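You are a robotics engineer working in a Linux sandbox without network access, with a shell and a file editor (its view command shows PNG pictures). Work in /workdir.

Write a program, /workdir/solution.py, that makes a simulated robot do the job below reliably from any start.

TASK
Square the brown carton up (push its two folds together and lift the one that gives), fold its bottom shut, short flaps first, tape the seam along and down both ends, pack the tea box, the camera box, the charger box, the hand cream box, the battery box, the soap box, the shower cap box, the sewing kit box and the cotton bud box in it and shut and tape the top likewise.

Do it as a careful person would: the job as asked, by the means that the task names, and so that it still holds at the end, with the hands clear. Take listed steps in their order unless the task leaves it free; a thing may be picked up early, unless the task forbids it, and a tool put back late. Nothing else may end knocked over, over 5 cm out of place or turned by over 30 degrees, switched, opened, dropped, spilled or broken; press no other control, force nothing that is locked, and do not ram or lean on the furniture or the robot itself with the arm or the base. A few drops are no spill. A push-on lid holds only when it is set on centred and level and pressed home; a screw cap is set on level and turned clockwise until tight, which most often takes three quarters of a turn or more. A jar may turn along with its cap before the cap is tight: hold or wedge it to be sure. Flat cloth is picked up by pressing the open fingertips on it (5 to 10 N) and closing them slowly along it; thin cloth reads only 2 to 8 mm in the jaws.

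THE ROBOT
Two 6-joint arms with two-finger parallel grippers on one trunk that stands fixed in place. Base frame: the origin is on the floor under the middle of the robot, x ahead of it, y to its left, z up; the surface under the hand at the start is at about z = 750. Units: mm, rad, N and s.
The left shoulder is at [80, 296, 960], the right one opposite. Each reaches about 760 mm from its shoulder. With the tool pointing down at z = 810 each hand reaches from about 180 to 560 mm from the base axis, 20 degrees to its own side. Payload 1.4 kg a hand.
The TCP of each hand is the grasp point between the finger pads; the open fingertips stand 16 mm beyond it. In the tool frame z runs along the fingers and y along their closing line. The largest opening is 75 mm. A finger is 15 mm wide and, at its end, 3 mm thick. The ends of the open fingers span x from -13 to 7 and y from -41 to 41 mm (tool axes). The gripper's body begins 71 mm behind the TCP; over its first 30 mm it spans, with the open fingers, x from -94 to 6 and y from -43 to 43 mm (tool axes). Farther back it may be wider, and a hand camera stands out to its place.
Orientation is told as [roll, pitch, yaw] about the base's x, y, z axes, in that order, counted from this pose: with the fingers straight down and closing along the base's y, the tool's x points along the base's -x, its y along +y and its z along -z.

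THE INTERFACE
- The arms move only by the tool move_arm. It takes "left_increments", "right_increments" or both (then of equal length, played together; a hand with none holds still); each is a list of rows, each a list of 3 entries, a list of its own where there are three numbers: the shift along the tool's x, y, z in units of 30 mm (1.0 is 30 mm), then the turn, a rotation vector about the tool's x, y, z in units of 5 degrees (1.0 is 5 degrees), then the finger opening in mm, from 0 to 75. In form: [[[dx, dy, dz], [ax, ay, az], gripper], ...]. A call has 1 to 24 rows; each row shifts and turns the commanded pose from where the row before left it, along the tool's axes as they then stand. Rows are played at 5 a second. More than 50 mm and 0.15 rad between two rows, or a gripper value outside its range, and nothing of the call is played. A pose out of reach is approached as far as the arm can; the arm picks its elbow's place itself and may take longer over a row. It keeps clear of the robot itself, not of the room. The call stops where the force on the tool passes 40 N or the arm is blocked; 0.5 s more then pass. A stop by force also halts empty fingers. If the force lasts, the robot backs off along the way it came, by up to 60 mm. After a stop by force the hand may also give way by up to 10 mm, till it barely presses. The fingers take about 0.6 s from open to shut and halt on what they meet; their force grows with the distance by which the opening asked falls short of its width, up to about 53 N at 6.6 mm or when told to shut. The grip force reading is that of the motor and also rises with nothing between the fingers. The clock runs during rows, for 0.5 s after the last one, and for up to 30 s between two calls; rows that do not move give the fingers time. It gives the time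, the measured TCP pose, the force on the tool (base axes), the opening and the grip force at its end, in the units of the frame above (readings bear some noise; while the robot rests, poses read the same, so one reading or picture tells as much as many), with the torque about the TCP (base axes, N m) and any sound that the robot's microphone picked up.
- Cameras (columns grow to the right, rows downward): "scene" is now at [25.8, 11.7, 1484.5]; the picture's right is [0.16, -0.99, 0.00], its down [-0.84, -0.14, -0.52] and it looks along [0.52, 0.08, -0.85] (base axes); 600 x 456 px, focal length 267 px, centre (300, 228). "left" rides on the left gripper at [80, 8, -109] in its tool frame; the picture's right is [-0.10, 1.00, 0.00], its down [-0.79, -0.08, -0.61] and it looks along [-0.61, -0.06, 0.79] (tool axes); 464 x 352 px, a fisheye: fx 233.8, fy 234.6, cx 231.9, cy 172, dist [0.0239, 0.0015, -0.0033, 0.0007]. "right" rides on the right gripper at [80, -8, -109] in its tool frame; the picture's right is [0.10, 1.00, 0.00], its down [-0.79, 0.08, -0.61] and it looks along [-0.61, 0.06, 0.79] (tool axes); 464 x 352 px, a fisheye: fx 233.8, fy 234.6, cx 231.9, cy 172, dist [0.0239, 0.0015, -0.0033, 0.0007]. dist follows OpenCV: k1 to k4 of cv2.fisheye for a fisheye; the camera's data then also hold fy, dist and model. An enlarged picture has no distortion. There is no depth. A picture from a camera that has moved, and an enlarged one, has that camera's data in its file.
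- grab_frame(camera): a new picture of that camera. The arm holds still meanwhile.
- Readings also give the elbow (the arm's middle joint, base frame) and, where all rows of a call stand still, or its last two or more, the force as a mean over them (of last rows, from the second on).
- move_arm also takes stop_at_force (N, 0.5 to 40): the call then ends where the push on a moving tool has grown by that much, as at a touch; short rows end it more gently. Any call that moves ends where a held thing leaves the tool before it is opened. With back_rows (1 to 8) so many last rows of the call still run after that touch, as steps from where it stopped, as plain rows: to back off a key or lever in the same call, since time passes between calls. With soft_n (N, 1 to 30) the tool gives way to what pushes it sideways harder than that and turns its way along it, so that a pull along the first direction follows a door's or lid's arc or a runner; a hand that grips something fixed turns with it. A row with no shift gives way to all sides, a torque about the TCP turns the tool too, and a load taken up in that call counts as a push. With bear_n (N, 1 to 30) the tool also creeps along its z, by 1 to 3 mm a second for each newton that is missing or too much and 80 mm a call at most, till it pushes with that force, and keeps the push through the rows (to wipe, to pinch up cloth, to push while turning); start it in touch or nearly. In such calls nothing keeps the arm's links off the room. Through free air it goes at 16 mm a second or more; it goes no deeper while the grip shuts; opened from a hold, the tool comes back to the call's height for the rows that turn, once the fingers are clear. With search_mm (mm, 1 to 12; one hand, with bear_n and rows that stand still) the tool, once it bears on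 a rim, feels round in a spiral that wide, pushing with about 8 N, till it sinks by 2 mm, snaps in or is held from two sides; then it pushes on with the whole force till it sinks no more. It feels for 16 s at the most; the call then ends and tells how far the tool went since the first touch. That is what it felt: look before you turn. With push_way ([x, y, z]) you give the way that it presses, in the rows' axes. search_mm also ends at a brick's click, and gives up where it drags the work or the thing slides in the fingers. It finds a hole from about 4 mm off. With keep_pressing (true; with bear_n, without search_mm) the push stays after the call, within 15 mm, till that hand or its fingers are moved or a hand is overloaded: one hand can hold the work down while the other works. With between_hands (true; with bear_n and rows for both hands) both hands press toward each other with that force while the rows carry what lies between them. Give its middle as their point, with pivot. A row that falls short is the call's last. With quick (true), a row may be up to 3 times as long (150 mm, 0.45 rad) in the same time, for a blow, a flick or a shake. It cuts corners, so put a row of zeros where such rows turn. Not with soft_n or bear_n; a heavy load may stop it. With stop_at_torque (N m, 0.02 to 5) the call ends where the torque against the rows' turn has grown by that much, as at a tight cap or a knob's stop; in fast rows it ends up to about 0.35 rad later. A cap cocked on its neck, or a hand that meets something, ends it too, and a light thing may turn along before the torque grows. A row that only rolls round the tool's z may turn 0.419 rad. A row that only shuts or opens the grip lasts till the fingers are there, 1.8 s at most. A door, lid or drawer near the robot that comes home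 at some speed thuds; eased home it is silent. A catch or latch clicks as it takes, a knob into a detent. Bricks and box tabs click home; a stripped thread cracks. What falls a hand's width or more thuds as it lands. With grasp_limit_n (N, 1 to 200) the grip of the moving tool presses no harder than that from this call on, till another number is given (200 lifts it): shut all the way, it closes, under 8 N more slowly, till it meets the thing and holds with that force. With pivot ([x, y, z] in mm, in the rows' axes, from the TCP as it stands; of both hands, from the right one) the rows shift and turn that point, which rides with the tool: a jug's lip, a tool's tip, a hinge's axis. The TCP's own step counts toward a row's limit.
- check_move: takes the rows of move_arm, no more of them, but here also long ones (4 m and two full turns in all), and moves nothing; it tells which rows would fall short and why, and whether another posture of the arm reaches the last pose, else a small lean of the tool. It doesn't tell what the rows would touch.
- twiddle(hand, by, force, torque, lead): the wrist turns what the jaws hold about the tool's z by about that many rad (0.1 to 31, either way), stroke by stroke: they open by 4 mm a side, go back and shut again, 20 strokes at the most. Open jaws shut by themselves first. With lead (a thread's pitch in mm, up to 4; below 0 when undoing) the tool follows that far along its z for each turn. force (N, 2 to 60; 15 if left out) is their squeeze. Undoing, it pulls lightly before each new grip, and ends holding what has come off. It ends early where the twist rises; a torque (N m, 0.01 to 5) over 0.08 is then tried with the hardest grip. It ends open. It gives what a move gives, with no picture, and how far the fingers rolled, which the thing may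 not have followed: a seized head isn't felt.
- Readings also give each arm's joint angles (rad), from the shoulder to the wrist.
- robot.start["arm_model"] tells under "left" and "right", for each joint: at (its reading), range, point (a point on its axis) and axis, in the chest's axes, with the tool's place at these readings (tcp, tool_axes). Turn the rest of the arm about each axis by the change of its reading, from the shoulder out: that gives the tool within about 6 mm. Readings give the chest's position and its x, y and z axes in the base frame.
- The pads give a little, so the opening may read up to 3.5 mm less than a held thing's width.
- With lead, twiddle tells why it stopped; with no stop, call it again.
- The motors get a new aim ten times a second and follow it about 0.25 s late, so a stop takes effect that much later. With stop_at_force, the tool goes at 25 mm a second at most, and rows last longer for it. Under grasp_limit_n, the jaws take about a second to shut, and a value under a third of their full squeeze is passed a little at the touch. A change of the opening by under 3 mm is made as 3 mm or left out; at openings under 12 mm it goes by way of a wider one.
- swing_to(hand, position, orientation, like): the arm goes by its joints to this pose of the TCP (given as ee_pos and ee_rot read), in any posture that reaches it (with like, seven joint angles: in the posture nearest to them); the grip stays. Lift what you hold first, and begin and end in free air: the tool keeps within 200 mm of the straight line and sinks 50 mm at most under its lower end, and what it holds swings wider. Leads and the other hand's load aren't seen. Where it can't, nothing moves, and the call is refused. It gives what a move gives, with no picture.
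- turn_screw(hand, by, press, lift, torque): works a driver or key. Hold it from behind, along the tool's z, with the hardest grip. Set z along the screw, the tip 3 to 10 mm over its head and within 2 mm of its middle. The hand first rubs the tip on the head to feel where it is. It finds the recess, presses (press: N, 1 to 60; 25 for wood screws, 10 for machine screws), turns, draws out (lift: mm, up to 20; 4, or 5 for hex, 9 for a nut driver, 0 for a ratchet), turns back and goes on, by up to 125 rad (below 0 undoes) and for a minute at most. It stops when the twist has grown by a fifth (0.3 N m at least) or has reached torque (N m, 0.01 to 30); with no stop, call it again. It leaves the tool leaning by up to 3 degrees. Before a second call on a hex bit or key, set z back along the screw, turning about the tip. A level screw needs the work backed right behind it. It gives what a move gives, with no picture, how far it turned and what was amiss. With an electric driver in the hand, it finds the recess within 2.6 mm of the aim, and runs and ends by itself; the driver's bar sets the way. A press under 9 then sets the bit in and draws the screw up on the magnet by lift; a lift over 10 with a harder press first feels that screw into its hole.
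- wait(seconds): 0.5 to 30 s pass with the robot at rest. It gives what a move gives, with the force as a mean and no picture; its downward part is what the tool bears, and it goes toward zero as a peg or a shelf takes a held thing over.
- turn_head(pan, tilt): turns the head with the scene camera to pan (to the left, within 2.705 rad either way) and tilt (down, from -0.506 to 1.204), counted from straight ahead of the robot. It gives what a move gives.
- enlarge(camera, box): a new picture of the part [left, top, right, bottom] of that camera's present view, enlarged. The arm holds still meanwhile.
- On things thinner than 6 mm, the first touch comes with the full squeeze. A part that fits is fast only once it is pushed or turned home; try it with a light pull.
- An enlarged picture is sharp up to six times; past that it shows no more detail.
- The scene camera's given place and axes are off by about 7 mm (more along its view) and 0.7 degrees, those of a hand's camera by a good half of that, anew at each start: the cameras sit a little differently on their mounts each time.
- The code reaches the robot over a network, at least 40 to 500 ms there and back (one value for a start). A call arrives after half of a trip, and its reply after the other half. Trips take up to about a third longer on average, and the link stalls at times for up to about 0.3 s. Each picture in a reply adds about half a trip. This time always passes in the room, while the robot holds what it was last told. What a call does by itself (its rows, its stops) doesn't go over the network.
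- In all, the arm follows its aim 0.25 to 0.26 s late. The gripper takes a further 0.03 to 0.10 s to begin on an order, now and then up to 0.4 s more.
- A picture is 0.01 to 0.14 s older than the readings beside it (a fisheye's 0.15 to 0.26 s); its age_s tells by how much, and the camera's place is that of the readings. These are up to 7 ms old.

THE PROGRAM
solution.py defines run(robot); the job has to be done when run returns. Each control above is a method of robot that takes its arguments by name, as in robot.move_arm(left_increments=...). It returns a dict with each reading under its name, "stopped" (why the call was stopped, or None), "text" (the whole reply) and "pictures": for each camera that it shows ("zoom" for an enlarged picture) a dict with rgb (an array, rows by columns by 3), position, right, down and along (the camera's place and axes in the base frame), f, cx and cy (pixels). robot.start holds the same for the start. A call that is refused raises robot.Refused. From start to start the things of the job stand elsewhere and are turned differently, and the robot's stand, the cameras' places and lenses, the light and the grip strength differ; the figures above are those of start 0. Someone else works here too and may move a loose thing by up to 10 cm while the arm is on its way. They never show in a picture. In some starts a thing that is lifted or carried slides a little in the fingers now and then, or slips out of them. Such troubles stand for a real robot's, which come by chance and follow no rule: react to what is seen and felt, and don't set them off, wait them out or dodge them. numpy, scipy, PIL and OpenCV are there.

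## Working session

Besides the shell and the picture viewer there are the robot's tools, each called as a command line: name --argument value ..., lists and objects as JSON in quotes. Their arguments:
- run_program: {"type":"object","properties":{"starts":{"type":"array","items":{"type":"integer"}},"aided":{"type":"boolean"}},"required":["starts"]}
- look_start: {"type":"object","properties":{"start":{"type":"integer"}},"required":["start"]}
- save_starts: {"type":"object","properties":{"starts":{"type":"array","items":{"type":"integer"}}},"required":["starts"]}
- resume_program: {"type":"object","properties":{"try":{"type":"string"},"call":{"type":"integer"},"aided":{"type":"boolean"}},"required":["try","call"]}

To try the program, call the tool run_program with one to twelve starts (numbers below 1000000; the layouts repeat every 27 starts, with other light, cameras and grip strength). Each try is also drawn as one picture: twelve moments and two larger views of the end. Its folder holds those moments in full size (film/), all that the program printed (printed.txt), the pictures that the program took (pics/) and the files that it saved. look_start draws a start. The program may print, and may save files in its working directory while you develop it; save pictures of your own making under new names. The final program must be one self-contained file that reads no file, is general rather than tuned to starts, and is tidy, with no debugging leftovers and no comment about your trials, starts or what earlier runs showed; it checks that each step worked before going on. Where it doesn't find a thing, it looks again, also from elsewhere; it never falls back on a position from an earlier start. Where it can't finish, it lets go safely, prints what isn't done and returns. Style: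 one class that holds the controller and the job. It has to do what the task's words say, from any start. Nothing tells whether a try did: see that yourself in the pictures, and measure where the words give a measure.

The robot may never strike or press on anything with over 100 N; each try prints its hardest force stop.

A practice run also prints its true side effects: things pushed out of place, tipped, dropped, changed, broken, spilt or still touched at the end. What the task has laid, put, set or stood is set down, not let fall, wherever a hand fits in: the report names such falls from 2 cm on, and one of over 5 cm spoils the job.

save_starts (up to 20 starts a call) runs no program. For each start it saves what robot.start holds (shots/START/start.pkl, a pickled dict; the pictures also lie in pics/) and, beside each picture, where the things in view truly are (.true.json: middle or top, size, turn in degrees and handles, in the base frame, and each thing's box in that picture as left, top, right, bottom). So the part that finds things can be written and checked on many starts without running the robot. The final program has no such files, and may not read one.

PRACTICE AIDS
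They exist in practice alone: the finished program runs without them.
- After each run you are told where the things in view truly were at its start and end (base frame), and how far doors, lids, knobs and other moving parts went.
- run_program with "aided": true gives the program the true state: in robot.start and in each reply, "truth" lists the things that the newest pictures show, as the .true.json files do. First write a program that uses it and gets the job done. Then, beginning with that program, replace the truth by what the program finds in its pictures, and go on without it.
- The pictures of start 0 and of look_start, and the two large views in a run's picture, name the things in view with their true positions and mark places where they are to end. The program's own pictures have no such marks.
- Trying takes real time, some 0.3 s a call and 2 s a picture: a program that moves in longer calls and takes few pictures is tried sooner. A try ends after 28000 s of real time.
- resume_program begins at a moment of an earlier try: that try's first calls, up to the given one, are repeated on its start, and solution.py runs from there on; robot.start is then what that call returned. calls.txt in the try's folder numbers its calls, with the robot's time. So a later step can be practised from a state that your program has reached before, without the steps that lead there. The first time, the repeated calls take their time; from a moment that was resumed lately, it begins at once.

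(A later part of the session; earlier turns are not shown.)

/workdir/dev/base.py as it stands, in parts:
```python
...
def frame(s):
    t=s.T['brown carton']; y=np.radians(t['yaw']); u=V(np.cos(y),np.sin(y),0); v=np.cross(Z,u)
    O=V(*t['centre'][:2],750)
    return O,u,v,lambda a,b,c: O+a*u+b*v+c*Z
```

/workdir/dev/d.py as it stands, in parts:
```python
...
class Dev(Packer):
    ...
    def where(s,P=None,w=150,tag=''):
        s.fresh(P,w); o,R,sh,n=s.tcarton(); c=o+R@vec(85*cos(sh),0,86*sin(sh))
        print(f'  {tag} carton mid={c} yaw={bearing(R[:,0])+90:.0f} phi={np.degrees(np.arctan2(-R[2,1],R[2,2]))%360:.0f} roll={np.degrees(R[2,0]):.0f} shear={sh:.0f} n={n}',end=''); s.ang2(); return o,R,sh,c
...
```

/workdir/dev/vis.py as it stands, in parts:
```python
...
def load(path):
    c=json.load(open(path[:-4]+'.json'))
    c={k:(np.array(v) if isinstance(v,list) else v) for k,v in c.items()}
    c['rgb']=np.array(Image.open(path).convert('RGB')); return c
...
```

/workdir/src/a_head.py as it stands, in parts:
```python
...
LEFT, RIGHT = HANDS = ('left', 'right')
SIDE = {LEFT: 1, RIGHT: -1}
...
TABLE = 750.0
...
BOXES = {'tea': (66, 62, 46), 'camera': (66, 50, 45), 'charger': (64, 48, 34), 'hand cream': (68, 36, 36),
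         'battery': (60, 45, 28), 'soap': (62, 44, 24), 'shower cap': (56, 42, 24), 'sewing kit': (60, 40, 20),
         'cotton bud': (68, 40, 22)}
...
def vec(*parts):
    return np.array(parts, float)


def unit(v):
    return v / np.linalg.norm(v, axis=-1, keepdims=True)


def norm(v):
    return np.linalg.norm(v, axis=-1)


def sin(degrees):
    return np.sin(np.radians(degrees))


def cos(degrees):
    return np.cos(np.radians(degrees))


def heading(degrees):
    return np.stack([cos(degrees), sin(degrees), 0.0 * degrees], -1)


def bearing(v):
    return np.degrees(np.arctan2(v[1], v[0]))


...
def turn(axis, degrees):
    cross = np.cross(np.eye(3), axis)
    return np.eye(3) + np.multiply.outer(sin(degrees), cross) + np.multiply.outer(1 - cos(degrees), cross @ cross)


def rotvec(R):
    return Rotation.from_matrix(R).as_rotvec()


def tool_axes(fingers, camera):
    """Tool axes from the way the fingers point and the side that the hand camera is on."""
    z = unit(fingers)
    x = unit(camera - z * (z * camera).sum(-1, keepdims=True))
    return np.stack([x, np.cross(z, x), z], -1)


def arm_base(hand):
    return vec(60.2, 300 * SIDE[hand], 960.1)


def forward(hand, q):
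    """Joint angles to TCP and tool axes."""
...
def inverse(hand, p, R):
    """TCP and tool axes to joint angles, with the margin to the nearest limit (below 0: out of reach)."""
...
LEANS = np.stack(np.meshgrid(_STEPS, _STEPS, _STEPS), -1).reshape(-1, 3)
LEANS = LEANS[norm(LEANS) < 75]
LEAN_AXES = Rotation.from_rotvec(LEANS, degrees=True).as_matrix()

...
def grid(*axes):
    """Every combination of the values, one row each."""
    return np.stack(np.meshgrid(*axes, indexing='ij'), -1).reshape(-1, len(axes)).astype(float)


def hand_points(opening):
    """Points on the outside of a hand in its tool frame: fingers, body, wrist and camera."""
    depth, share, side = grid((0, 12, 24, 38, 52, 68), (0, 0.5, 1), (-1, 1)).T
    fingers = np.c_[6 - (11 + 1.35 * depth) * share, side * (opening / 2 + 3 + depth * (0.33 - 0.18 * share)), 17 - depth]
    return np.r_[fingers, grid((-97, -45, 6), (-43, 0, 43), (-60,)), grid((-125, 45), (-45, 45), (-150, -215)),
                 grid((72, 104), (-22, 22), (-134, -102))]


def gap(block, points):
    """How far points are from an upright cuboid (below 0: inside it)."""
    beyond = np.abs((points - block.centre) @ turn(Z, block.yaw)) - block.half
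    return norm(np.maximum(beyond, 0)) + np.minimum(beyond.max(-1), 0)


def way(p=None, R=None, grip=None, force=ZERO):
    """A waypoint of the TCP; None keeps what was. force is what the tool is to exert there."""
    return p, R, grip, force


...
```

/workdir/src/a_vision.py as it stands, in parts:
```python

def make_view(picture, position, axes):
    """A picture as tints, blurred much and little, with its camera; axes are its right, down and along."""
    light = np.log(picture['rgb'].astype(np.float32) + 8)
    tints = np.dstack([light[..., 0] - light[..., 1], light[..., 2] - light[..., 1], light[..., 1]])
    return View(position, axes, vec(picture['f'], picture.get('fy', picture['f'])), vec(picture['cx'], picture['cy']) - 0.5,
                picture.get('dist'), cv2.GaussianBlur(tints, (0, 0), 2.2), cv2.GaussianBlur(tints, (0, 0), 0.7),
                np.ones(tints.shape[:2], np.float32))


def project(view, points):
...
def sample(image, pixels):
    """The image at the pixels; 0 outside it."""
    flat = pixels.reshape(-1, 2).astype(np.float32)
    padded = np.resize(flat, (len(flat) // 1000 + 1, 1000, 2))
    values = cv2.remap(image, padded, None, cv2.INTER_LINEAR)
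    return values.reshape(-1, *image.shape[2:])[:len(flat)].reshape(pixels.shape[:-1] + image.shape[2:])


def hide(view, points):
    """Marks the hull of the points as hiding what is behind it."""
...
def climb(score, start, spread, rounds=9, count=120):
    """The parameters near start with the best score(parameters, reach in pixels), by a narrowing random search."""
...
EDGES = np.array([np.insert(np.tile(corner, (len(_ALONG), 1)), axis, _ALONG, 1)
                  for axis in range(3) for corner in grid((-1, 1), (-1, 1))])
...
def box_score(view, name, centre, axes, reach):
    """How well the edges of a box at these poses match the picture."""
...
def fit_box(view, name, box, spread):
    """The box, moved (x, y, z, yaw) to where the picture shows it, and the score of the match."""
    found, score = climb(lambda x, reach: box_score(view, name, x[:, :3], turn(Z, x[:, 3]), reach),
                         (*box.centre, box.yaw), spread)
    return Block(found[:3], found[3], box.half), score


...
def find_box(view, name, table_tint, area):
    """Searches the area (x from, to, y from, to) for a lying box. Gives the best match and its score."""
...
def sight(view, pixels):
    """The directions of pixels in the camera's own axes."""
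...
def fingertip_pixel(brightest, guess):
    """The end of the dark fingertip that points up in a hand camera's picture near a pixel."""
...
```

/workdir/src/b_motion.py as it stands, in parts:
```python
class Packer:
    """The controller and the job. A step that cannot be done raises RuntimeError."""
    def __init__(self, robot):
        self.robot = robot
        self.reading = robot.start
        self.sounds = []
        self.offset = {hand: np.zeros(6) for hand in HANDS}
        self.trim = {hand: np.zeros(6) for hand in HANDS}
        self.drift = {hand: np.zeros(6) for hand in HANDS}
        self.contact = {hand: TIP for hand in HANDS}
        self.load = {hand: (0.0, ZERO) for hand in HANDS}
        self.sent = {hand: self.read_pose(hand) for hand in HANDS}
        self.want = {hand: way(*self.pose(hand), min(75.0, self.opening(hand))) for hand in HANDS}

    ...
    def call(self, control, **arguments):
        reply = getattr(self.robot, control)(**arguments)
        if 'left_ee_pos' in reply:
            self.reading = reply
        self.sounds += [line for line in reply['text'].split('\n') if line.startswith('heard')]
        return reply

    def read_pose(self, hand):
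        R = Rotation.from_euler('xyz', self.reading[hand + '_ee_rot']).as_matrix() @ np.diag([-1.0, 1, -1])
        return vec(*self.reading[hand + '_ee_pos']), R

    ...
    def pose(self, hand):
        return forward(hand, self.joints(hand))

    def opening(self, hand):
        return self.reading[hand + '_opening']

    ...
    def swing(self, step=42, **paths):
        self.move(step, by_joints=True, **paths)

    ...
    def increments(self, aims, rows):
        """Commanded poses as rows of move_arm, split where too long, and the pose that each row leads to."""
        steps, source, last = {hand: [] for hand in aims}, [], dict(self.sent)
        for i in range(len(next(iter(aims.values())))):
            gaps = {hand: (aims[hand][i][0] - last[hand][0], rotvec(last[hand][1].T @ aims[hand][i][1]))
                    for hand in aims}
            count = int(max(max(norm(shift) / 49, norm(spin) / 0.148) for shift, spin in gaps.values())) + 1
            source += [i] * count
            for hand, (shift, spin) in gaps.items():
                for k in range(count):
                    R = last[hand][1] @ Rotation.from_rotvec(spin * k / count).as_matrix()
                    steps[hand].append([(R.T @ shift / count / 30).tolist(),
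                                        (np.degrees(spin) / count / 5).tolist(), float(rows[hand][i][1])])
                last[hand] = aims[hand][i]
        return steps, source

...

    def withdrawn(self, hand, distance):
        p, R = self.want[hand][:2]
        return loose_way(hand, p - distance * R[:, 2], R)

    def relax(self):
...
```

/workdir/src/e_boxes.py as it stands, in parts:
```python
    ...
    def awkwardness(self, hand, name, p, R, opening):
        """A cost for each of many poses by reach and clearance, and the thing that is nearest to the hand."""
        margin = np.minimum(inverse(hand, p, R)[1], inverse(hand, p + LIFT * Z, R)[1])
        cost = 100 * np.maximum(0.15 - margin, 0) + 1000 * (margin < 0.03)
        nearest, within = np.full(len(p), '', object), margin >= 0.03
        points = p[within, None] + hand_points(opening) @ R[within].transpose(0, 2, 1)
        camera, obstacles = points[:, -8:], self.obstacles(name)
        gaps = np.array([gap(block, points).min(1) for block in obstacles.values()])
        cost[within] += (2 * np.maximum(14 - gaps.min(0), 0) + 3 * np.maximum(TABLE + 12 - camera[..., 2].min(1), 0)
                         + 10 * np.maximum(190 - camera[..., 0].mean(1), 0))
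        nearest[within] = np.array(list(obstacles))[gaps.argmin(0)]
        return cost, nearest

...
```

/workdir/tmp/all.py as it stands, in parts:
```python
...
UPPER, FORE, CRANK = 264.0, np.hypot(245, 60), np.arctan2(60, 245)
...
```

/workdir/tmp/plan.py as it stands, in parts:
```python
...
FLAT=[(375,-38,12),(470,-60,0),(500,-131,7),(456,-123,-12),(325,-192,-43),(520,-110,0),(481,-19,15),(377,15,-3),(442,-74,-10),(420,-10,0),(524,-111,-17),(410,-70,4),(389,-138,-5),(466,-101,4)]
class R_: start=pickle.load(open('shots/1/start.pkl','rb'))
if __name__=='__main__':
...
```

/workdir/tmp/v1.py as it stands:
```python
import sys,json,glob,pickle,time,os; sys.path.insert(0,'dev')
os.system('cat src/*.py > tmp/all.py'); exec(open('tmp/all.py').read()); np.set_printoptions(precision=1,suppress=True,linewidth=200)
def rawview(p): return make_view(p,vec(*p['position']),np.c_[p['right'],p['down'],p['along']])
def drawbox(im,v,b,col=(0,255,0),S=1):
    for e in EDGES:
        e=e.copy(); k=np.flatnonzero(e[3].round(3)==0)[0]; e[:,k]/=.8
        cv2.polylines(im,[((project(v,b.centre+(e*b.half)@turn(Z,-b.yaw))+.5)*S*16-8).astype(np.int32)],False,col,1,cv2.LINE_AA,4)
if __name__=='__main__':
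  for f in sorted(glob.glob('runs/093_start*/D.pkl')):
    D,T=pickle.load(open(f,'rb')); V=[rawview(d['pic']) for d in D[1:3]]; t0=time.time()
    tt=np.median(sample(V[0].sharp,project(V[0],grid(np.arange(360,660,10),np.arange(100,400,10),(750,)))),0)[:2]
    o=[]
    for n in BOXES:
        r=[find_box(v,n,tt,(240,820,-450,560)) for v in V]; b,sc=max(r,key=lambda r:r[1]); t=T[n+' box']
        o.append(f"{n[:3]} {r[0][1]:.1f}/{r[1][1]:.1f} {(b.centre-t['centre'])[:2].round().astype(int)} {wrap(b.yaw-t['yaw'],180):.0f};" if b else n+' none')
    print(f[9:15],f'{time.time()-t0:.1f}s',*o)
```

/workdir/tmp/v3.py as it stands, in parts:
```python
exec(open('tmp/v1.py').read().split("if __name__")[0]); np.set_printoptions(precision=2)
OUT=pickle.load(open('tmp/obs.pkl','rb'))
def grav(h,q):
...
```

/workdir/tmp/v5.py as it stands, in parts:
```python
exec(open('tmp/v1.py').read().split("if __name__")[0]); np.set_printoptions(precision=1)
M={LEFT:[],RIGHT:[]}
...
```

```bash
cd /workdir && python3 - <<'E'
p='src/a_head.py'; t=open(p).read()
i,j=t.index('def hand_points'),t.index('def gap(')
t=t[:i]+'''def hand_parts(opening):
    """Points on the outside of a hand in its tool frame: the two fingers, the body with the wrist, the camera."""
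    depth, share = grid((0, 12, 24, 38, 52, 68), (0, 0.5, 1)).T
    finger = np.c_[6 - (11 + 1.35 * depth) * share, opening / 2 + 3 + depth * (0.33 - 0.18 * share), 17 - depth]
    body = np.r_[grid((-97, -45, 6), (-43, 0, 43), (-60,)), grid((-125, 45), (-45, 45), (-150, -215))]
    return finger, finger * (1, -1, 1), body, grid((72, 104), (-22, 22), (-134, -102))


'''+t[j:]
t=t.replace('''def rotvec(R):
    return Rotation.from_matrix(R).as_rotvec()
''','''def rotvec(R):
    return Rotation.from_matrix(R).as_rotvec()


def spin(degrees):
    return Rotation.from_rotvec(degrees, degrees=True).as_matrix()
''').replace("LEAN_AXES = Rotation.from_rotvec(LEANS, degrees=True).as_matrix()","LEAN_AXES = spin(LEANS)")
open(p,'w').write(t)
p='src/b_motion.py'; t=open(p).read()
t=t.replace("norm(spin) / 0.148) for shift, spin in","norm(twist) / 0.148) for shift, twist in").replace("(shift, spin) in","(shift, twist) in").replace("from_rotvec(spin * k","from_rotvec(twist * k").replace("np.degrees(spin) / count","np.degrees(twist) / count")
t=t.replace("""        self.trim = {""","""        self.mount = {camera: np.zeros(6) for camera in (*HANDS, 'scene')}
        self.trim = {""")
t=t.replace("\n\n\n    def withdrawn","\n\n    def withdrawn")
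open(p,'w').write(t)
p='src/e_boxes.py'; t=open(p).read()
t=t.replace("hand_points(opening) @","np.concatenate(hand_parts(opening)) @")
open(p,'w').write(t)
p='src/a_vision.py'; t=open(p).read()
t=t.replace('''def make_view(picture, position, axes):
    """A picture as tints, blurred much and little, with its camera; axes are its right, down and along."""
''','''def make_view(picture):
    """A picture as tints, blurred much and little, with its camera; axes are its right, down and along."""
    position, axes = vec(*picture['position']), np.c_[picture['right'], picture['down'], picture['along']]
''')
t+='''

def refine(residuals, doubt):
    """The corrections, each expected within its doubt, that make the residual vectors small; outliers weigh less."""
    x = np.zeros(len(doubt))
    for scale in (8, 4, 2, 1, 1, 1):
        now = residuals(x)
        weight = np.repeat(1 / np.hypot(1, norm(now) / scale), 3) / 0.8
        slopes = np.stack([(residuals(x + step) - now).ravel() for step in np.eye(len(x)) * 1e-3], 1) / 1e-3
        x -= np.linalg.lstsq(np.r_[slopes * weight[:, None], np.diag(1 / doubt)],
                             np.r_[now.ravel() * weight, x / doubt], rcond=None)[0]
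    return x
'''
open(p,'w').write(t)
open('src/c_look.py','w').write('''
    # ---------------------------------------------------------------- looking

    def view_of(self, camera, picture):
        """The picture with its camera's corrected pose, and the robot marked as hiding things."""
        view, mount = make_view(picture), self.mount[camera]
        if camera == 'scene':
            view = view._replace(position=view.position + view.axes @ mount[:3], axes=view.axes @ spin(mount[3:]))
        else:
            (read_p, read_R), (p, R) = self.read_pose(camera), self.pose(camera)
            view = view._replace(position=p + R @ (read_R.T @ (view.position - read_p) + mount[:3]),
                                 axes=R @ spin(mount[3:]) @ read_R.T @ view.axes)
        for hand in HANDS:
            p, R = self.pose(hand)
            finger, other, body, camera_part = hand_parts(self.opening(hand))
            for part in finger, other, grid((-97, 0), (-75, 75), (-62, -90)):
                hide(view, p + part @ R.T)
            if hand != camera:
                ball = unit(grid(*[(-1, -0.4, 0.4, 1)] * 3)) * 55
                wrist, elbow = p - R @ vec(44, 0, 200), vec(*self.reading[hand + '_elbow'])
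                for part in (p + body @ R.T, p + np.r_[camera_part, [(0, 0, -120)]] @ R.T,
                             np.r_[wrist + ball, elbow + ball], np.r_[elbow + ball, arm_base(hand) + ball]):
                    hide(view, part)
        return view

    def look(self, camera):
        return self.view_of(camera, self.call('grab_frame', camera=camera)['pictures'][camera])

    def zoom(self, centre, radius):
        """The head camera's enlarged view of a place."""
        whole = 2 * self.head.middle + 1
        half = whole / whole[0] * min(self.head.focal[0] * radius / norm(centre - self.head.position) * 1.35, whole[0] / 2)
        middle = np.clip(project(self.head, centre), half, whole - half)
        reply = self.call('enlarge', camera='scene', box=[int(edge) for edge in (*(middle - half), *(middle + half))])
        return self.view_of('scene', reply['pictures']['zoom'])

    def find_boxes(self, names, places):
        """Looks for boxes in the head camera's enlarged views of places; gives those that it finds."""
        views = [self.zoom(vec(*place, TABLE), 270) for place in places]
        found = {}
        for name in names:
            box, score = max((find_box(view, name, self.table_tint, (240, 840, -460, 580)) for view in views),
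                             key=lambda match: match[1])
            if score > 0.85:
                found[name] = box
        return found

    # ---------------------------------------------------------------- calibration

    def vantage(self, hand, pitch, roll):
        """The pose with that wrist from which the hand's camera sees most of the boxes near by."""
        p = grid(np.arange(340, 620, 30), SIDE[hand] * np.arange(-30, 330, 30), (915,))
        out = heading(bearing((p - arm_base(hand)).T))
        R = tool_axes(out * cos(pitch) - Z * sin(pitch), -out) @ turn(Z, roll * SIDE[hand])
        local = (np.array([box.centre for box in self.boxes.values()]) - p[:, None]) @ R - vec(80, 0, -109)
        tilt, aside = np.degrees(np.arctan2(-local[..., 0], local[..., 2])), np.abs(unit(local)[..., 1])
        worth = (tilt > 2) * (tilt < 45) * (aside < 0.65) * np.where(tilt > 28, 0.4, 1) * 300 / np.maximum(norm(local), 260)
        best = np.argmax(worth.sum(1) - 0.1 * self.awkwardness(hand, '', p, R, 75)[0])
        return way(p[best], R[best], 75)

    def sightings(self, view):
        """Where the boxes in a hand camera's view are, as the camera's present pose has it."""
        def outline(box):
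            return box.centre + EDGES[:, ::3].reshape(-1, 3) * box.half @ turn(Z, -box.yaw)

        def open_to_view(name, box):
            rays = outline(box) + np.linspace(0, 0.5, 12)[:, None, None] * (view.position - outline(box))
            free = np.min([gap(other, rays).min(0) for key, other in self.boxes.items() if key != name], 0) > 0
            return (free * sample(view.clear, project(view, outline(box)))).mean()

        def score(x, reach):
            Q = spin(x[:, :3])
            return sum(box_score(view, name, view.position + x[:, 3:] + Q @ (box.centre - view.position),
                                 Q @ turn(Z, box.yaw), reach) for name, box in near.items())

        near = {name: box for name, box in self.boxes.items()
                if norm(box.centre - view.position) < 480 and open_to_view(name, box) > 0.5}
        if len(near) < 2:
            return {}
        x = climb(score, np.zeros(6), (2.5, 2.5, 2.5, 8, 8, 6), 15, 240)[0]
        Q = spin(x[:3])
        given, view = view, view._replace(position=view.position - Q.T @ x[3:], axes=Q.T @ view.axes)
        fits = {name: fit_box(view, name, box, (3, 3, 3, 3)) for name, box in near.items() if open_to_view(name, box) > 0.8}
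        return {name: given.position + Q @ (box.centre - view.position) for name, (box, score) in fits.items() if score > 1}

    def survey(self, hand):
        """What the hand's camera sees of the boxes and of its own fingertips, in the tool frame."""
        seen, views = [], []
        for pitch, roll in (80, 0), (72, -85), (52, 0), (66, 70):
            self.swing(**{hand: self.vantage(hand, pitch, roll)})
            view, (p, R) = self.look(hand), self.pose(hand)
            views.append(view.sharp[..., 2])
            seen += [(self.joints(hand), name, (point - view.position) @ R) for name, point in self.sightings(view).items()]
        guesses = project(view, p + FINGERTIPS @ R.T)
        pixels = np.array([fingertip_pixel(np.max(views, 0), guess) for guess in guesses])
        tips = sight(view, pixels) @ view.axes.T @ R if norm(np.diff(pixels - guesses, axis=0)) < 9 else np.zeros((2, 3))
        return seen, tips, (view.position - p) @ R

    def calibrate(self, surveys):
        """Finds the errors of the joints' readings and of the three cameras' mounts."""
        def boxes(error):
            eye, rays = self.head.position + self.head.axes @ error[:3], centres - self.head.position
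            rays = rays @ self.head.axes @ spin(error[3:]).T @ self.head.axes.T
            return dict(zip(self.boxes, eye + rays * (centres[:, 2:] - eye[2]) / rays[:, 2:]))

        def residuals(x):
            places, parts = boxes(x[:6]), []
            for hand, error in zip(HANDS, x[6:].reshape(2, 12)):
                seen, tips, eye = surveys[hand]
                joints, names, rays = map(np.array, zip(*seen))
                p, R = forward(hand, joints + np.radians(error[:6]))
                eye, rays = eye + error[6:9], rays @ spin(error[9:]).T
                miss = np.einsum('nji,nj->ni', R, [places[name] for name in names] - p) - eye - rays
                miss -= 0.75 * unit(rays) * (miss * unit(rays)).sum(1, keepdims=True)
                parts += [miss * 250 / norm(rays)[:, None], 2 * np.cross(FINGERTIPS - eye, tips @ spin(error[9:]).T)]
            return np.concatenate(parts)

        centres = np.array([box.centre for box in self.boxes.values()])
        x = refine(residuals, vec(4, 4, 6, *[0.45] * 3, *[0.7, 0.8, 0.9, 1.6, 1.4, 1.8, 3, 3, 3, 0.3, 0.3, 0.3] * 2))
        if np.median(norm(residuals(x))) > 4:
            raise RuntimeError('the cameras do not agree on where the boxes are')
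        self.mount['scene'] = x[:6]
        self.boxes = {name: self.boxes[name]._replace(centre=centre) for name, centre in boxes(x[:6]).items()}
        for hand, error in zip(HANDS, x[6:].reshape(2, 12)):
            self.offset[hand], self.mount[hand] = np.radians(error[:6]), error[6:]
            self.want[hand] = way(*self.pose(hand), self.want[hand][2])
''')
E
sed -i 's/^ROLLER = .*/&\nFINGERTIPS = np.array([[4.2, -39.6, 17], [4.2, 39.6, 17]])/' src/a_head.py
cat > tmp/v6.py <<'E'
exec(open('tmp/v1.py').read().split("if __name__")[0]); np.set_printoptions(precision=1)
rawview=make_view
class R_: start=pickle.load(open('shots/1/start.pkl','rb'))
def setq(s,h,q):
    p,R=forward(h,q); s.reading=dict(s.reading); s.reading[h+'_ee_pos']=p; s.reading[h+'_ee_rot']=Rotation.from_matrix(R@np.diag([-1.,1,-1])).as_euler('xyz')
for f in sorted(glob.glob('runs/093_start*/D.pkl')):
    D,T=pickle.load(open(f,'rb')); V=[rawview(d['pic']) for d in D[1:3]]; s=Packer(R_()); s.head=rawview(D[0]['pic']); t0=time.time()
    tt=np.median(sample(V[0].sharp,project(V[0],grid(np.arange(360,660,10),np.arange(100,400,10),(750,)))),0)[:2]
    s.boxes={n:max([find_box(v,n,tt,(240,820,-450,560)) for v in V],key=lambda r:r[1])[0] for n in BOXES}
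    def put(d):
        o=RIGHT if d['h']==LEFT else LEFT
        setq(s,d['h'],d['q']); setq(s,o,inverse(o,vec(310,340*SIDE[o],1040),tool_axes(.3*X-Z,-X))[0]); s.reading[d['h']+'_opening']=d['want'][2]; return s.view_of(d['h'],d['pic'])
    S={}
    for h in HANDS:
        it=iter([d for d in D if d['kind']=='cal' and d['h']==h]); s.swing=s.vantage=lambda *a,**k:None; s.look=lambda c:put(next(it)); S[h]=s.survey(h)
    s.calibrate(S); print(f[9:15],[len(S[h][0]) for h in HANDS],[S[h][1].any() for h in HANDS],'head err',np.abs([s.boxes[n].centre-T[n+' box']['centre'] for n in BOXES]).max(0)[:2],np.mean([s.boxes[n].centre-T[n+' box']['centre'] for n in BOXES],0)[:2],round(time.time()-t0))
    o=[]
    for d in D:
        if d['kind']=='box':
            v=put(d); n=d['name']; b,sc=fit_box(v,n,s.boxes[n],(5,5,4,4)); o.append(f"{d['h'][0]}{n[:3]} {sc:.1f} {(b.centre-s.boxes[n].centre).round().astype(int)}")
    print('   ',*o)
E
python3 tmp/v6.py
```

```text
start0 [15, 15] [np.True_, np.True_] head err [8.9 3.9] [-6.7 -1.1] 4
    ltea 2.6 [ 2  1 -2] lcam 2.0 [ 2  4 -2] lcha 1.6 [-4  1  3] lhan 1.7 [2 4 0] lbat 2.1 [-3  1 -2] lsoa 1.6 [-3  4  0] lsho 1.8 [-2  2  1] lsew 2.5 [ 1 -1 -3] rcot 1.7 [1 2 4]
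start2 [10, 11] [np.True_, np.False_] head err [15.   2.1] [-12.9  -0.1] 4
    ltea 2.6 [ 0  2 -5] lcam 1.9 [ 8  0 -1] lcha 1.6 [ 3  4 -2] lhan 1.6 [1 1 0] lsoa 1.3 [-1  1 -4] lsew 2.4 [13  4 -1] rbat 2.2 [-3  6 -2] rsho 1.5 [-4  2 -6] rcot 1.7 [ -3   6 -10]
start3 [13, 22] [np.True_, np.True_] head err [1.6 7.8] [-0.2 -5. ] 5
    ltea 2.5 [3 1 1] lcam 1.8 [ 2 -2  0] lcha 1.5 [0 2 2] lhan 1.6 [ 0 -2  6] lsoa 1.2 [0 0 0] lsho 1.5 [7 1 2] lsew 2.3 [ 0 -2  1] rbat 2.3 [0 3 3] rcot 1.7 [-1  0 -1]
start5 [12, 17] [np.True_, np.True_] head err [9.9 9. ] [3.4 6. ] 4
    ltea 2.6 [-1  2  1] lcha 1.5 [-3  1  4] lhan 1.1 [-5  3  3] lsoa 1.2 [-3  2  2] lsho 1.8 [-2  0  1] lsew 2.4 [1 0 2] rcam 1.2 [ 1  1 10] rbat 2.1 [0 0 9] rcot 1.8 [-5  0 14]
start6 [12, 10] [np.True_, np.False_] head err [13.6  3.2] [-11.   -0.9] 4
    ltea 2.6 [ 0  2 -1] lcam 2.0 [1 2 1] lcha 1.2 [3 0 4] lhan 1.4 [-3 -2  2] lbat 2.1 [4 1 3] lsoa 1.4 [-1  0  2] lsho 1.6 [2 2 6] lsew 2.5 [0 3 2] rcot 1.7 [-7  0 -1]
start7 [13, 11] [np.True_, np.True_] head err [11.  5.] [9.4 1. ] 4
    ltea 2.2 [ 0 -5 -1] lcam 1.8 [ 3 -4 -2] lcha 1.3 [ 3 -2  2] lhan 1.7 [ 0 -1  6] lbat 2.0 [ 1 -1  7] lsoa 1.4 [2 0 2] lsew 2.3 [ 0 -5  0] lcot 1.8 [-2 -3  8] rsho 1.5 [-5  4  2]
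```

```bash
cd /workdir && cat > tmp/v7.py <<'E'
exec(open('tmp/v6.py').read().split("for f in sorted")[0]); OUT={}
for f in sorted(glob.glob('runs/093_start*/D.pkl')):
    D,T=pickle.load(open(f,'rb')); V=[rawview(d['pic']) for d in D[1:3]]; s=Packer(R_()); s.head=rawview(D[0]['pic'])
    tt=np.median(sample(V[0].sharp,project(V[0],grid(np.arange(360,660,10),np.arange(100,400,10),(750,)))),0)[:2]
    s.boxes={n:max([find_box(v,n,tt,(240,820,-450,560)) for v in V],key=lambda r:r[1])[0] for n in BOXES}
    def put(d):
        o=RIGHT if d['h']==LEFT else LEFT
        setq(s,d['h'],d['q']); setq(s,o,inverse(o,vec(310,340*SIDE[o],1040),tool_axes(.3*X-Z,-X))[0]); s.reading[d['h']+'_opening']=d['want'][2]; return s.view_of(d['h'],d['pic'])
    O={}
    for h in HANDS:
        rows=[]; views=[]
        for i,d in enumerate([d for d in D if d['kind'] in('cal','box') and d['h']==h]):
            v=put(d); p,R=s.pose(h)
            if d['kind']=='cal': views.append(v.sharp[...,2]); g=project(v,p+FINGERTIPS@R.T)
            rows+=[(d['q'],d['drift'],n,(P-v.position)@R,i,d['kind']) for n,P in s.sightings(v).items()]
        u=np.array([fingertip_pixel(np.max(views,0),k) for k in g]); print(f[14],h,len(rows),(u-g).ravel())
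        O[h]=([np.array(c) for c in zip(*rows)],sight(v,u)@v.axes.T@R*(norm(np.diff(u-g,axis=0))<9),(v.position-p)@R)
    OUT[f[14]]=(O,{n:b.centre for n,b in s.boxes.items()},{n:vec(*T[n+' box']['centre']) for n in BOXES},s.head.position,s.head.axes)
pickle.dump(OUT,open('tmp/obs.pkl','wb'))
E
python3 tmp/v7.py; cat > tmp/v8.py <<'E'
exec(open('tmp/v1.py').read().split("if __name__")[0]); np.set_printoptions(precision=2)
OUT=pickle.load(open('tmp/obs.pkl','rb'))
def grav(h,q):
    def U(q):
        p,R=forward(h,q); e=UPPER*np.cos(q[...,1]); w=(p-R@vec(44,0,166.3))[...,2]
        return 10*(p+R@vec(-30,0,-110))[...,2]+8*(w+e)/2+12*e
    u=U(q[:,None]+np.r_[np.zeros((1,6)),np.eye(6)]*1e-4); return -(u[:,1:]-u[:,:1])/1e-4/1000
keys=[(s,h) for s in OUT for h in HANDS]; G={k:grav(k[1],OUT[k[0]][0][k[1]][0][0]) for k in keys}
def one(k,x,g,places,sel=slice(None),raw=False):
    (q,dr,names,rays,idx,kind),tips,eye=OUT[k[0]][0][k[1]]
    p,R=forward(k[1],q+np.radians(x[:6]+g[:6]*G[k]+g[6:12]*dr)); eye=eye+x[6:9]; rays=rays@spin(x[9:12]).T*(1+g[12]/100)
    miss=np.einsum('nji,nj->ni',R,[places[n] for n in names]-p)-eye-rays
    miss-=0.75*unit(rays)*(miss*unit(rays)).sum(1,keepdims=True)
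    if raw: return miss
    return np.r_[(miss*250/norm(rays)[:,None])[sel],2*np.cross(FINGERTIPS-eye,tips@spin(x[9:12]).T)]
if __name__=='__main__':
  for mode in(0,1,2):
    pr=np.r_[[1e-6+(mode>0)]*6,[1e-6+(mode>1)]*6,1,np.tile(np.r_[[2]*6,[3]*3,[.3]*3],len(keys))]
    f=lambda z:np.concatenate([one(k,z[13+12*i:25+12*i],z[:13],OUT[k[0]][2]) for i,k in enumerate(keys)])
    z=refine(f,pr); r=norm(f(z))
    print(mode,'median',np.median(r).round(2),'p90',np.percentile(r,90).round(2),'sag',z[:6],'backlash',z[6:12],z[12])
  print(z[13:].reshape(-1,12),z[13:].reshape(-1,12).std(0))
E
python3 tmp/v8.py
```

```text
0 left 43 [-2.8  2.5 -0.8  1.2]
0 right 22 [ 1.6 -1.5  5.2 -1.5]
2 left 32 [-1.   1.  -4.4  0.2]
2 right 24 [ -9.4 -12.5   1.7 -11. ]
3 left 40 [ 2.2 -3.  -0.2 -2.5]
3 right 38 [ 1.  -1.5 -4.1 -1.5]
5 left 31 [2.3 1.  4.6 1. ]
5 right 27 [-6.4  1.5 -6.7  0.5]
6 left 40 [5.  0.5 2.5 0.2]
6 right 15 [-3.   3.5 11.5  4.5]
7 left 46 [ 0.3 -0.2  3.7  0.5]
7 right 18 [-0.1 -2.8  4.3 -1.5]
0 median 2.31 p90 6.23 sag [ 0. -0.  0.  0. -0.  0.] backlash [-0. -0.  0. -0. -0. -0.] -1.2389024314932706
1 median 2.32 p90 5.88 sag [ 0.   -0.    0.11  0.12 -0.54  0.64] backlash [-0. -0.  0. -0. -0. -0.] -1.2708769086943554
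2 median 1.86 p90 5.22 sag [ 0.    0.02  0.15  0.1  -0.5   0.34] backlash [-0.21 -0.07 -0.01 -0.1  -0.22 -0.14] -1.3923213760935182
[[ 0.27  0.28 -0.82  0.92  1.64  1.82 -0.47  0.57  0.43 -0.19  0.45 -0.01]
 [ 0.76  0.08 -0.82  0.13  2.15  1.2  -1.38 -1.11  0.6   0.13 -0.08  0.08]
 [-0.12  1.25 -1.73  2.53  0.74  1.4   0.13  1.89 -5.48 -0.09  0.5   0.1 ]
 [-0.66 -1.12  0.34  0.69 -1.49 -2.78 -9.45  2.3  12.89 -0.22  0.17 -0.1 ]
 [ 0.19 -1.03  0.41 -1.36  0.12 -0.62  1.92 -0.52 -4.43 -0.13 -0.61 -0.05]
 [ 0.03  0.1  -0.66  0.94  1.2  -0.17  0.58 -0.2  -5.43 -0.51  0.36 -0.06]
 [ 0.4   0.12 -0.78  0.42  1.79  1.52  0.15 -1.44  0.79  0.16 -0.26  0.04]
 [-0.19  0.06 -2.02 -0.16 -0.63  3.53  2.68  4.36 -3.18  0.13 -0.27  0.04]
 [ 0.76  0.86 -1.77  2.26  1.92  0.47  1.45 -2.68 -4.29 -0.09  0.69 -0.06]
 [-0.59  0.39  0.29  0.63  0.83  1.27 -6.13 -0.07 11.44 -0.06  0.33  0.04]
 [ 0.19 -0.77  0.28 -2.05  0.49  1.58  2.19 -1.49 -1.08  0.58 -0.4  -0.01]
 [-0.28 -0.22 -0.61  0.1  -0.91 -1.37 -3.38 -0.79  3.3  -0.03 -0.22 -0.03]] [0.44 0.68 0.83 1.23 1.13 1.6  3.5  1.87 5.88 0.25 0.4  0.06]
```

```bash
cd /workdir && sed -i 's/(norm(np.diff(u-g,axis=0))<9)/1/' tmp/v7.py && python3 tmp/v7.py >/dev/null && sed -i 's/\[2\]\*6,\[3\]\*3/[2]*6,[7]*3/; s/for mode in(0,1,2)/for mode in(0,2)/' tmp/v8.py && cat >> tmp/v8.py <<'E'
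  rows=[]
  for i,k in enumerate(keys):
    (q,dr,names,rays,idx,kind),tips,eye=OUT[k[0]][0][k[1]]; x=z[13+12*i:25+12*i]
    for j in set(idx):
      m=idx==j
      if m.sum()<4: continue
      def f1(e):
          y=x.copy(); y[:6]+=e; return one(k,y,z[:13],OUT[k[0]][2],m)[:-2]
      e=refine(f1,np.r_[[.5]*3,[1.]*3]); rows.append(np.r_[e,np.median(norm(f1(0*e))),np.median(norm(f1(e)))])
      if k[0] in '03': print(k,j,np.degrees(q[m][0]).round().astype(int),dr[m][0].round().astype(int),rows[-1])
  print(np.std(rows,0),np.mean(rows,0))
E
python3 tmp/v8.py
```

```text
0 median 2.28 p90 6.31 sag [ 0. -0.  0.  0. -0.  0.] backlash [-0. -0.  0. -0. -0. -0.] -1.2263285079835564
2 median 1.84 p90 5.03 sag [ 0.    0.03  0.14  0.12 -0.5   0.45] backlash [-0.21 -0.09 -0.02 -0.09 -0.22 -0.11] -1.4060097903204518
[[  0.28   0.16  -0.7    0.86   1.67   1.86  -0.55   0.65   0.53  -0.17   0.46   0.  ]
 [  0.79   0.01  -0.8    0.18   2.19   1.23  -1.55  -1.4    0.73   0.09  -0.06   0.07]
 [ -0.11   1.16  -1.6    2.43   0.76   1.39   0.13   1.86  -5.82  -0.1    0.53   0.09]
 [ -0.71  -0.74   0.53   0.26  -1.48  -2.73 -14.24   3.13   9.41  -0.13   0.59  -0.09]
 [  0.2   -1.1    0.52  -1.44   0.14  -0.6    1.97  -0.52  -4.65  -0.13  -0.6   -0.05]
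 [  0.06   0.09  -0.66   0.96   1.26  -0.1    0.6   -0.46  -5.83  -0.53   0.36  -0.11]
 [  0.39   0.02  -0.69   0.4    1.77   1.52   0.07  -1.52   0.87   0.14  -0.25   0.03]
 [ -0.37   0.05  -1.94  -0.33  -0.84   3.4    3.8    6.08  -4.02   0.27  -0.4    0.1 ]
 [  0.76   0.75  -1.64   2.2    1.92   0.47   1.38  -2.75  -4.36  -0.09   0.72  -0.08]
 [ -0.39   0.26   0.04   1.14   0.99   1.39  -6.86  -1.95  14.1   -0.15   0.41   0.03]
 [  0.17  -0.83   0.38  -2.14   0.47   1.54   2.41  -1.7   -1.33   0.55  -0.42  -0.03]
 [ -0.27  -0.31  -0.53   0.1   -0.91  -1.34  -3.72  -0.69   3.62  -0.01  -0.17  -0.04]] [0.44 0.61 0.81 1.26 1.16 1.57 4.74 2.42 5.97 0.26 0.44 0.07]
('0', 'left') 0 [15 24 92 58 91 15] [ 1  1 -1 -1  1  1] [ 0.05  0.01 -0.05  0.03  0.16 -0.41  1.2   0.95]
('0', 'left') 1 [ 29  12 114  19  89  -1] [ 1 -1  1 -1 -1 -1] [-0.05  0.37 -0.03 -0.   -0.01 -0.46  2.04  1.14]
('0', 'left') 3 [ 3 24 95 46 88 73] [-1  1 -1  1  1  1] [ 0.19  0.05 -0.09  0.11  0.24 -0.33  1.18  0.7 ]
('0', 'left') 8 [  7  10 127  33  78 -49] [-1  1  1 -1 -1 -1] [ 0.03  0.34 -0.09 -0.06 -0.13 -0.26  1.48  0.76]
('0', 'left') 11 [ -9  29 104  51  90   3] [-1  1  1 -1  1  1] [ 0.13  0.02 -0.19 -0.15 -0.51  0.06  4.26  0.67]
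('0', 'left') 12 [  2  40  84  53 104  76] [ 1  1  1 -1  1  1] [ 0.33  0.   -0.21  0.13 -0.08 -0.19  2.56  0.81]
('0', 'right') 0 [42 51 49 75 90  2] [ 1  1 -1  1 -1  1] [-0.    0.03  0.02 -0.01 -0.    0.24  1.4   1.39]
('0', 'right') 1 [ 29  20 104  21  87  -5] [-1 -1  1 -1 -1 -1] [-0.03 -0.06  0.04  0.02 -0.01  0.03  0.85  0.75]
('0', 'right') 6 [ 16  63  46  40  82 -14] [ 1  1  1 -1  1 -1] [-0.03 -0.04 -0.    0.18 -0.11 -0.15  1.55  1.28]
('3', 'left') 0 [15 25 92 58 91 15] [ 1  1 -1 -1  1  1] [-0.05 -0.09  0.14 -0.   -0.09  0.12  0.55  0.56]
('3', 'left') 1 [ 29  12 114  19  89  -1] [ 1 -1  1 -1 -1 -1] [ 0.21 -0.32 -0.12  0.18  0.04  0.35  2.98  0.94]
('3', 'left') 5 [ 2 38 84 43 91  3] [-1  1  1 -1 -1 -1] [-0.15  0.03  0.13  0.01 -0.21  0.14  0.76  0.5 ]
('3', 'left') 11 [ 31  45  75  54  76 -68] [ 1  1  1 -1 -1 -1] [ 0.05 -0.    0.16 -0.21 -0.04  0.12  1.02  0.28]
('3', 'right') 0 [41 50 50 75 90  1] [ 1  1 -1  1 -1  1] [-0.02 -0.05 -0.01  0.08  0.13 -0.04  0.76  0.35]
('3', 'right') 1 [ 29  20 104  21  86  -5] [-1 -1  1 -1 -1 -1] [-0.04  0.01  0.04 -0.15 -0.05 -0.36  1.05  0.84]
('3', 'right') 2 [ 33   5 124  13  65 -98] [ 1 -1  1 -1 -1 -1] [-0.08  0.04  0.02 -0.04 -0.12 -0.11  0.91  0.87]
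('3', 'right') 3 [ 45  28  82  60  93 -85] [ 1  1 -1  1  1  1] [-0.13  0.1   0.04 -0.12 -0.1   0.04  0.95  0.37]
('3', 'right') 4 [ 37   0 149 -31 114  12] [-1 -1  1 -1  1  1] [-0.08  0.53 -0.15 -0.15 -0.18 -0.84  3.3   0.82]
('3', 'right') 5 [  6  10 110  30  55  26] [-1  1 -1  1 -1  1] [ 0.02 -0.07 -0.03  0.03 -0.05 -0.09  0.8   0.45]
('3', 'right') 7 [  9  63  51  25  71 -21] [-1  1  1 -1 -1 -1] [-0.18 -0.12 -0.06 -0.17 -0.56 -0.02  3.62  0.31]
[0.18 0.3  0.11 0.23 0.27 0.34 1.9  0.67] [-0.01 -0.03 -0.01 -0.   -0.07 -0.13  2.45  1.1 ]
```

```bash
cd /workdir && cat > tmp/v9.py <<'E'
exec(open('tmp/v8.py').read().split("if __name__")[0]); np.set_printoptions(precision=1)
g=np.r_[[0]*6,-.21,-.09,-.02,-.09,-.22,-.11,-1.3]
def test(ncal,nuis,headpr,wt):
  E=[];W=[]
  for s in OUT:
    O,H,TB,hp,ha=OUT[s]; C=np.array(list(H.values()))
    def boxes(e):
        eye=hp+ha@e[:3]; rays=(C-hp)@ha@spin(e[3:]).T@ha.T; return dict(zip(H,eye+rays*(C[:,2:]-eye[2])/rays[:,2:]))
    def res(x):
        pl=boxes(x[:6]); out=[]
        for i,h in enumerate(HANDS):
            (q,dr,names,rays,idx,kind),tips,eye=O[h]; e=x[6+12*i:18+12*i]; nu=x[30:].reshape(2,6,6)[i]; m=(kind=='cal')&(idx<ncal)
            p,R=forward(h,q[m]+np.radians(e[:6]+g[6:12]*dr[m]+nu[idx[m]])); eye=eye+e[6:9]; r=rays[m]@spin(e[9:]).T*.987
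            miss=np.einsum('nji,nj->ni',R,[pl[n] for n in names[m]]-p)-eye-r; miss-=.75*unit(r)*(miss*unit(r)).sum(1,keepdims=True)
            out+=[miss*250/norm(r)[:,None]*wt,2*np.cross(FINGERTIPS-eye,tips@spin(e[9:]).T)]
        return np.concatenate(out)
    x=refine(res,np.r_[headpr,[.45,.6,.8,1.3,1.3,1.6,5,3,6,.3,.3,.3]*2,np.tile(vec(.18,.25,.15,.3,.3,.35)*nuis,12)]); pl=boxes(x[:6])
    W.append(np.mean([pl[n]-TB[n] for n in H],0)[:2])
    for i,h in enumerate(HANDS):
        (q,dr,names,rays,idx,kind),tips,eye=O[h]; e=x[6+12*i:18+12*i]
        for j in set(idx[kind=='box']):
            m=idx==j; k=np.flatnonzero(m)[norm(rays[m]).argmin()]
            if norm(rays[k])>230: continue
            p,R=forward(h,q[k]+np.radians(e[:6]+g[6:12]*dr[k])); E.append(p+R@(eye+e[6:9]+.987*spin(e[9:])@rays[k])-pl[names[k]])
  E=np.array(E); print(ncal,nuis,headpr,wt,'rms',np.sqrt((E**2).mean(0)),'max',np.abs(E).max(0),'mean',E.mean(0),'world',np.array(W).ravel())
for a in((4,1e-3,(4,4,6,.45,.45,.45),1),(4,1,(4,4,6,.45,.45,.45),1),(6,1,(4,4,6,.45,.45,.45),1),(6,1,(4,4,10,.4,.4,.4),.6),(6,1e-3,(4,4,10,.4,.4,.4),.3),(4,1e-3,(4,4,10,.4,.4,.4),.3)): test(*a)
E
python3 tmp/v9.py
```

```text
Traceback (most recent call last):
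  File "/workdir/tmp/v9.py", line 1, in <module>
    exec(open('tmp/v8.py').read().split("if __name__")[0]); np.set_printoptions(precision=1)
    ~~~~^^^^^^^^^^^^^^^^^^^^^^^^^^^^^^^^^^^^^^^^^^^^^^^^^^
  File "<string>", line 1
    exec(open('tmp/v1.py').read().split("
                                        ^
SyntaxError: unterminated string literal (detected at line 1)
```

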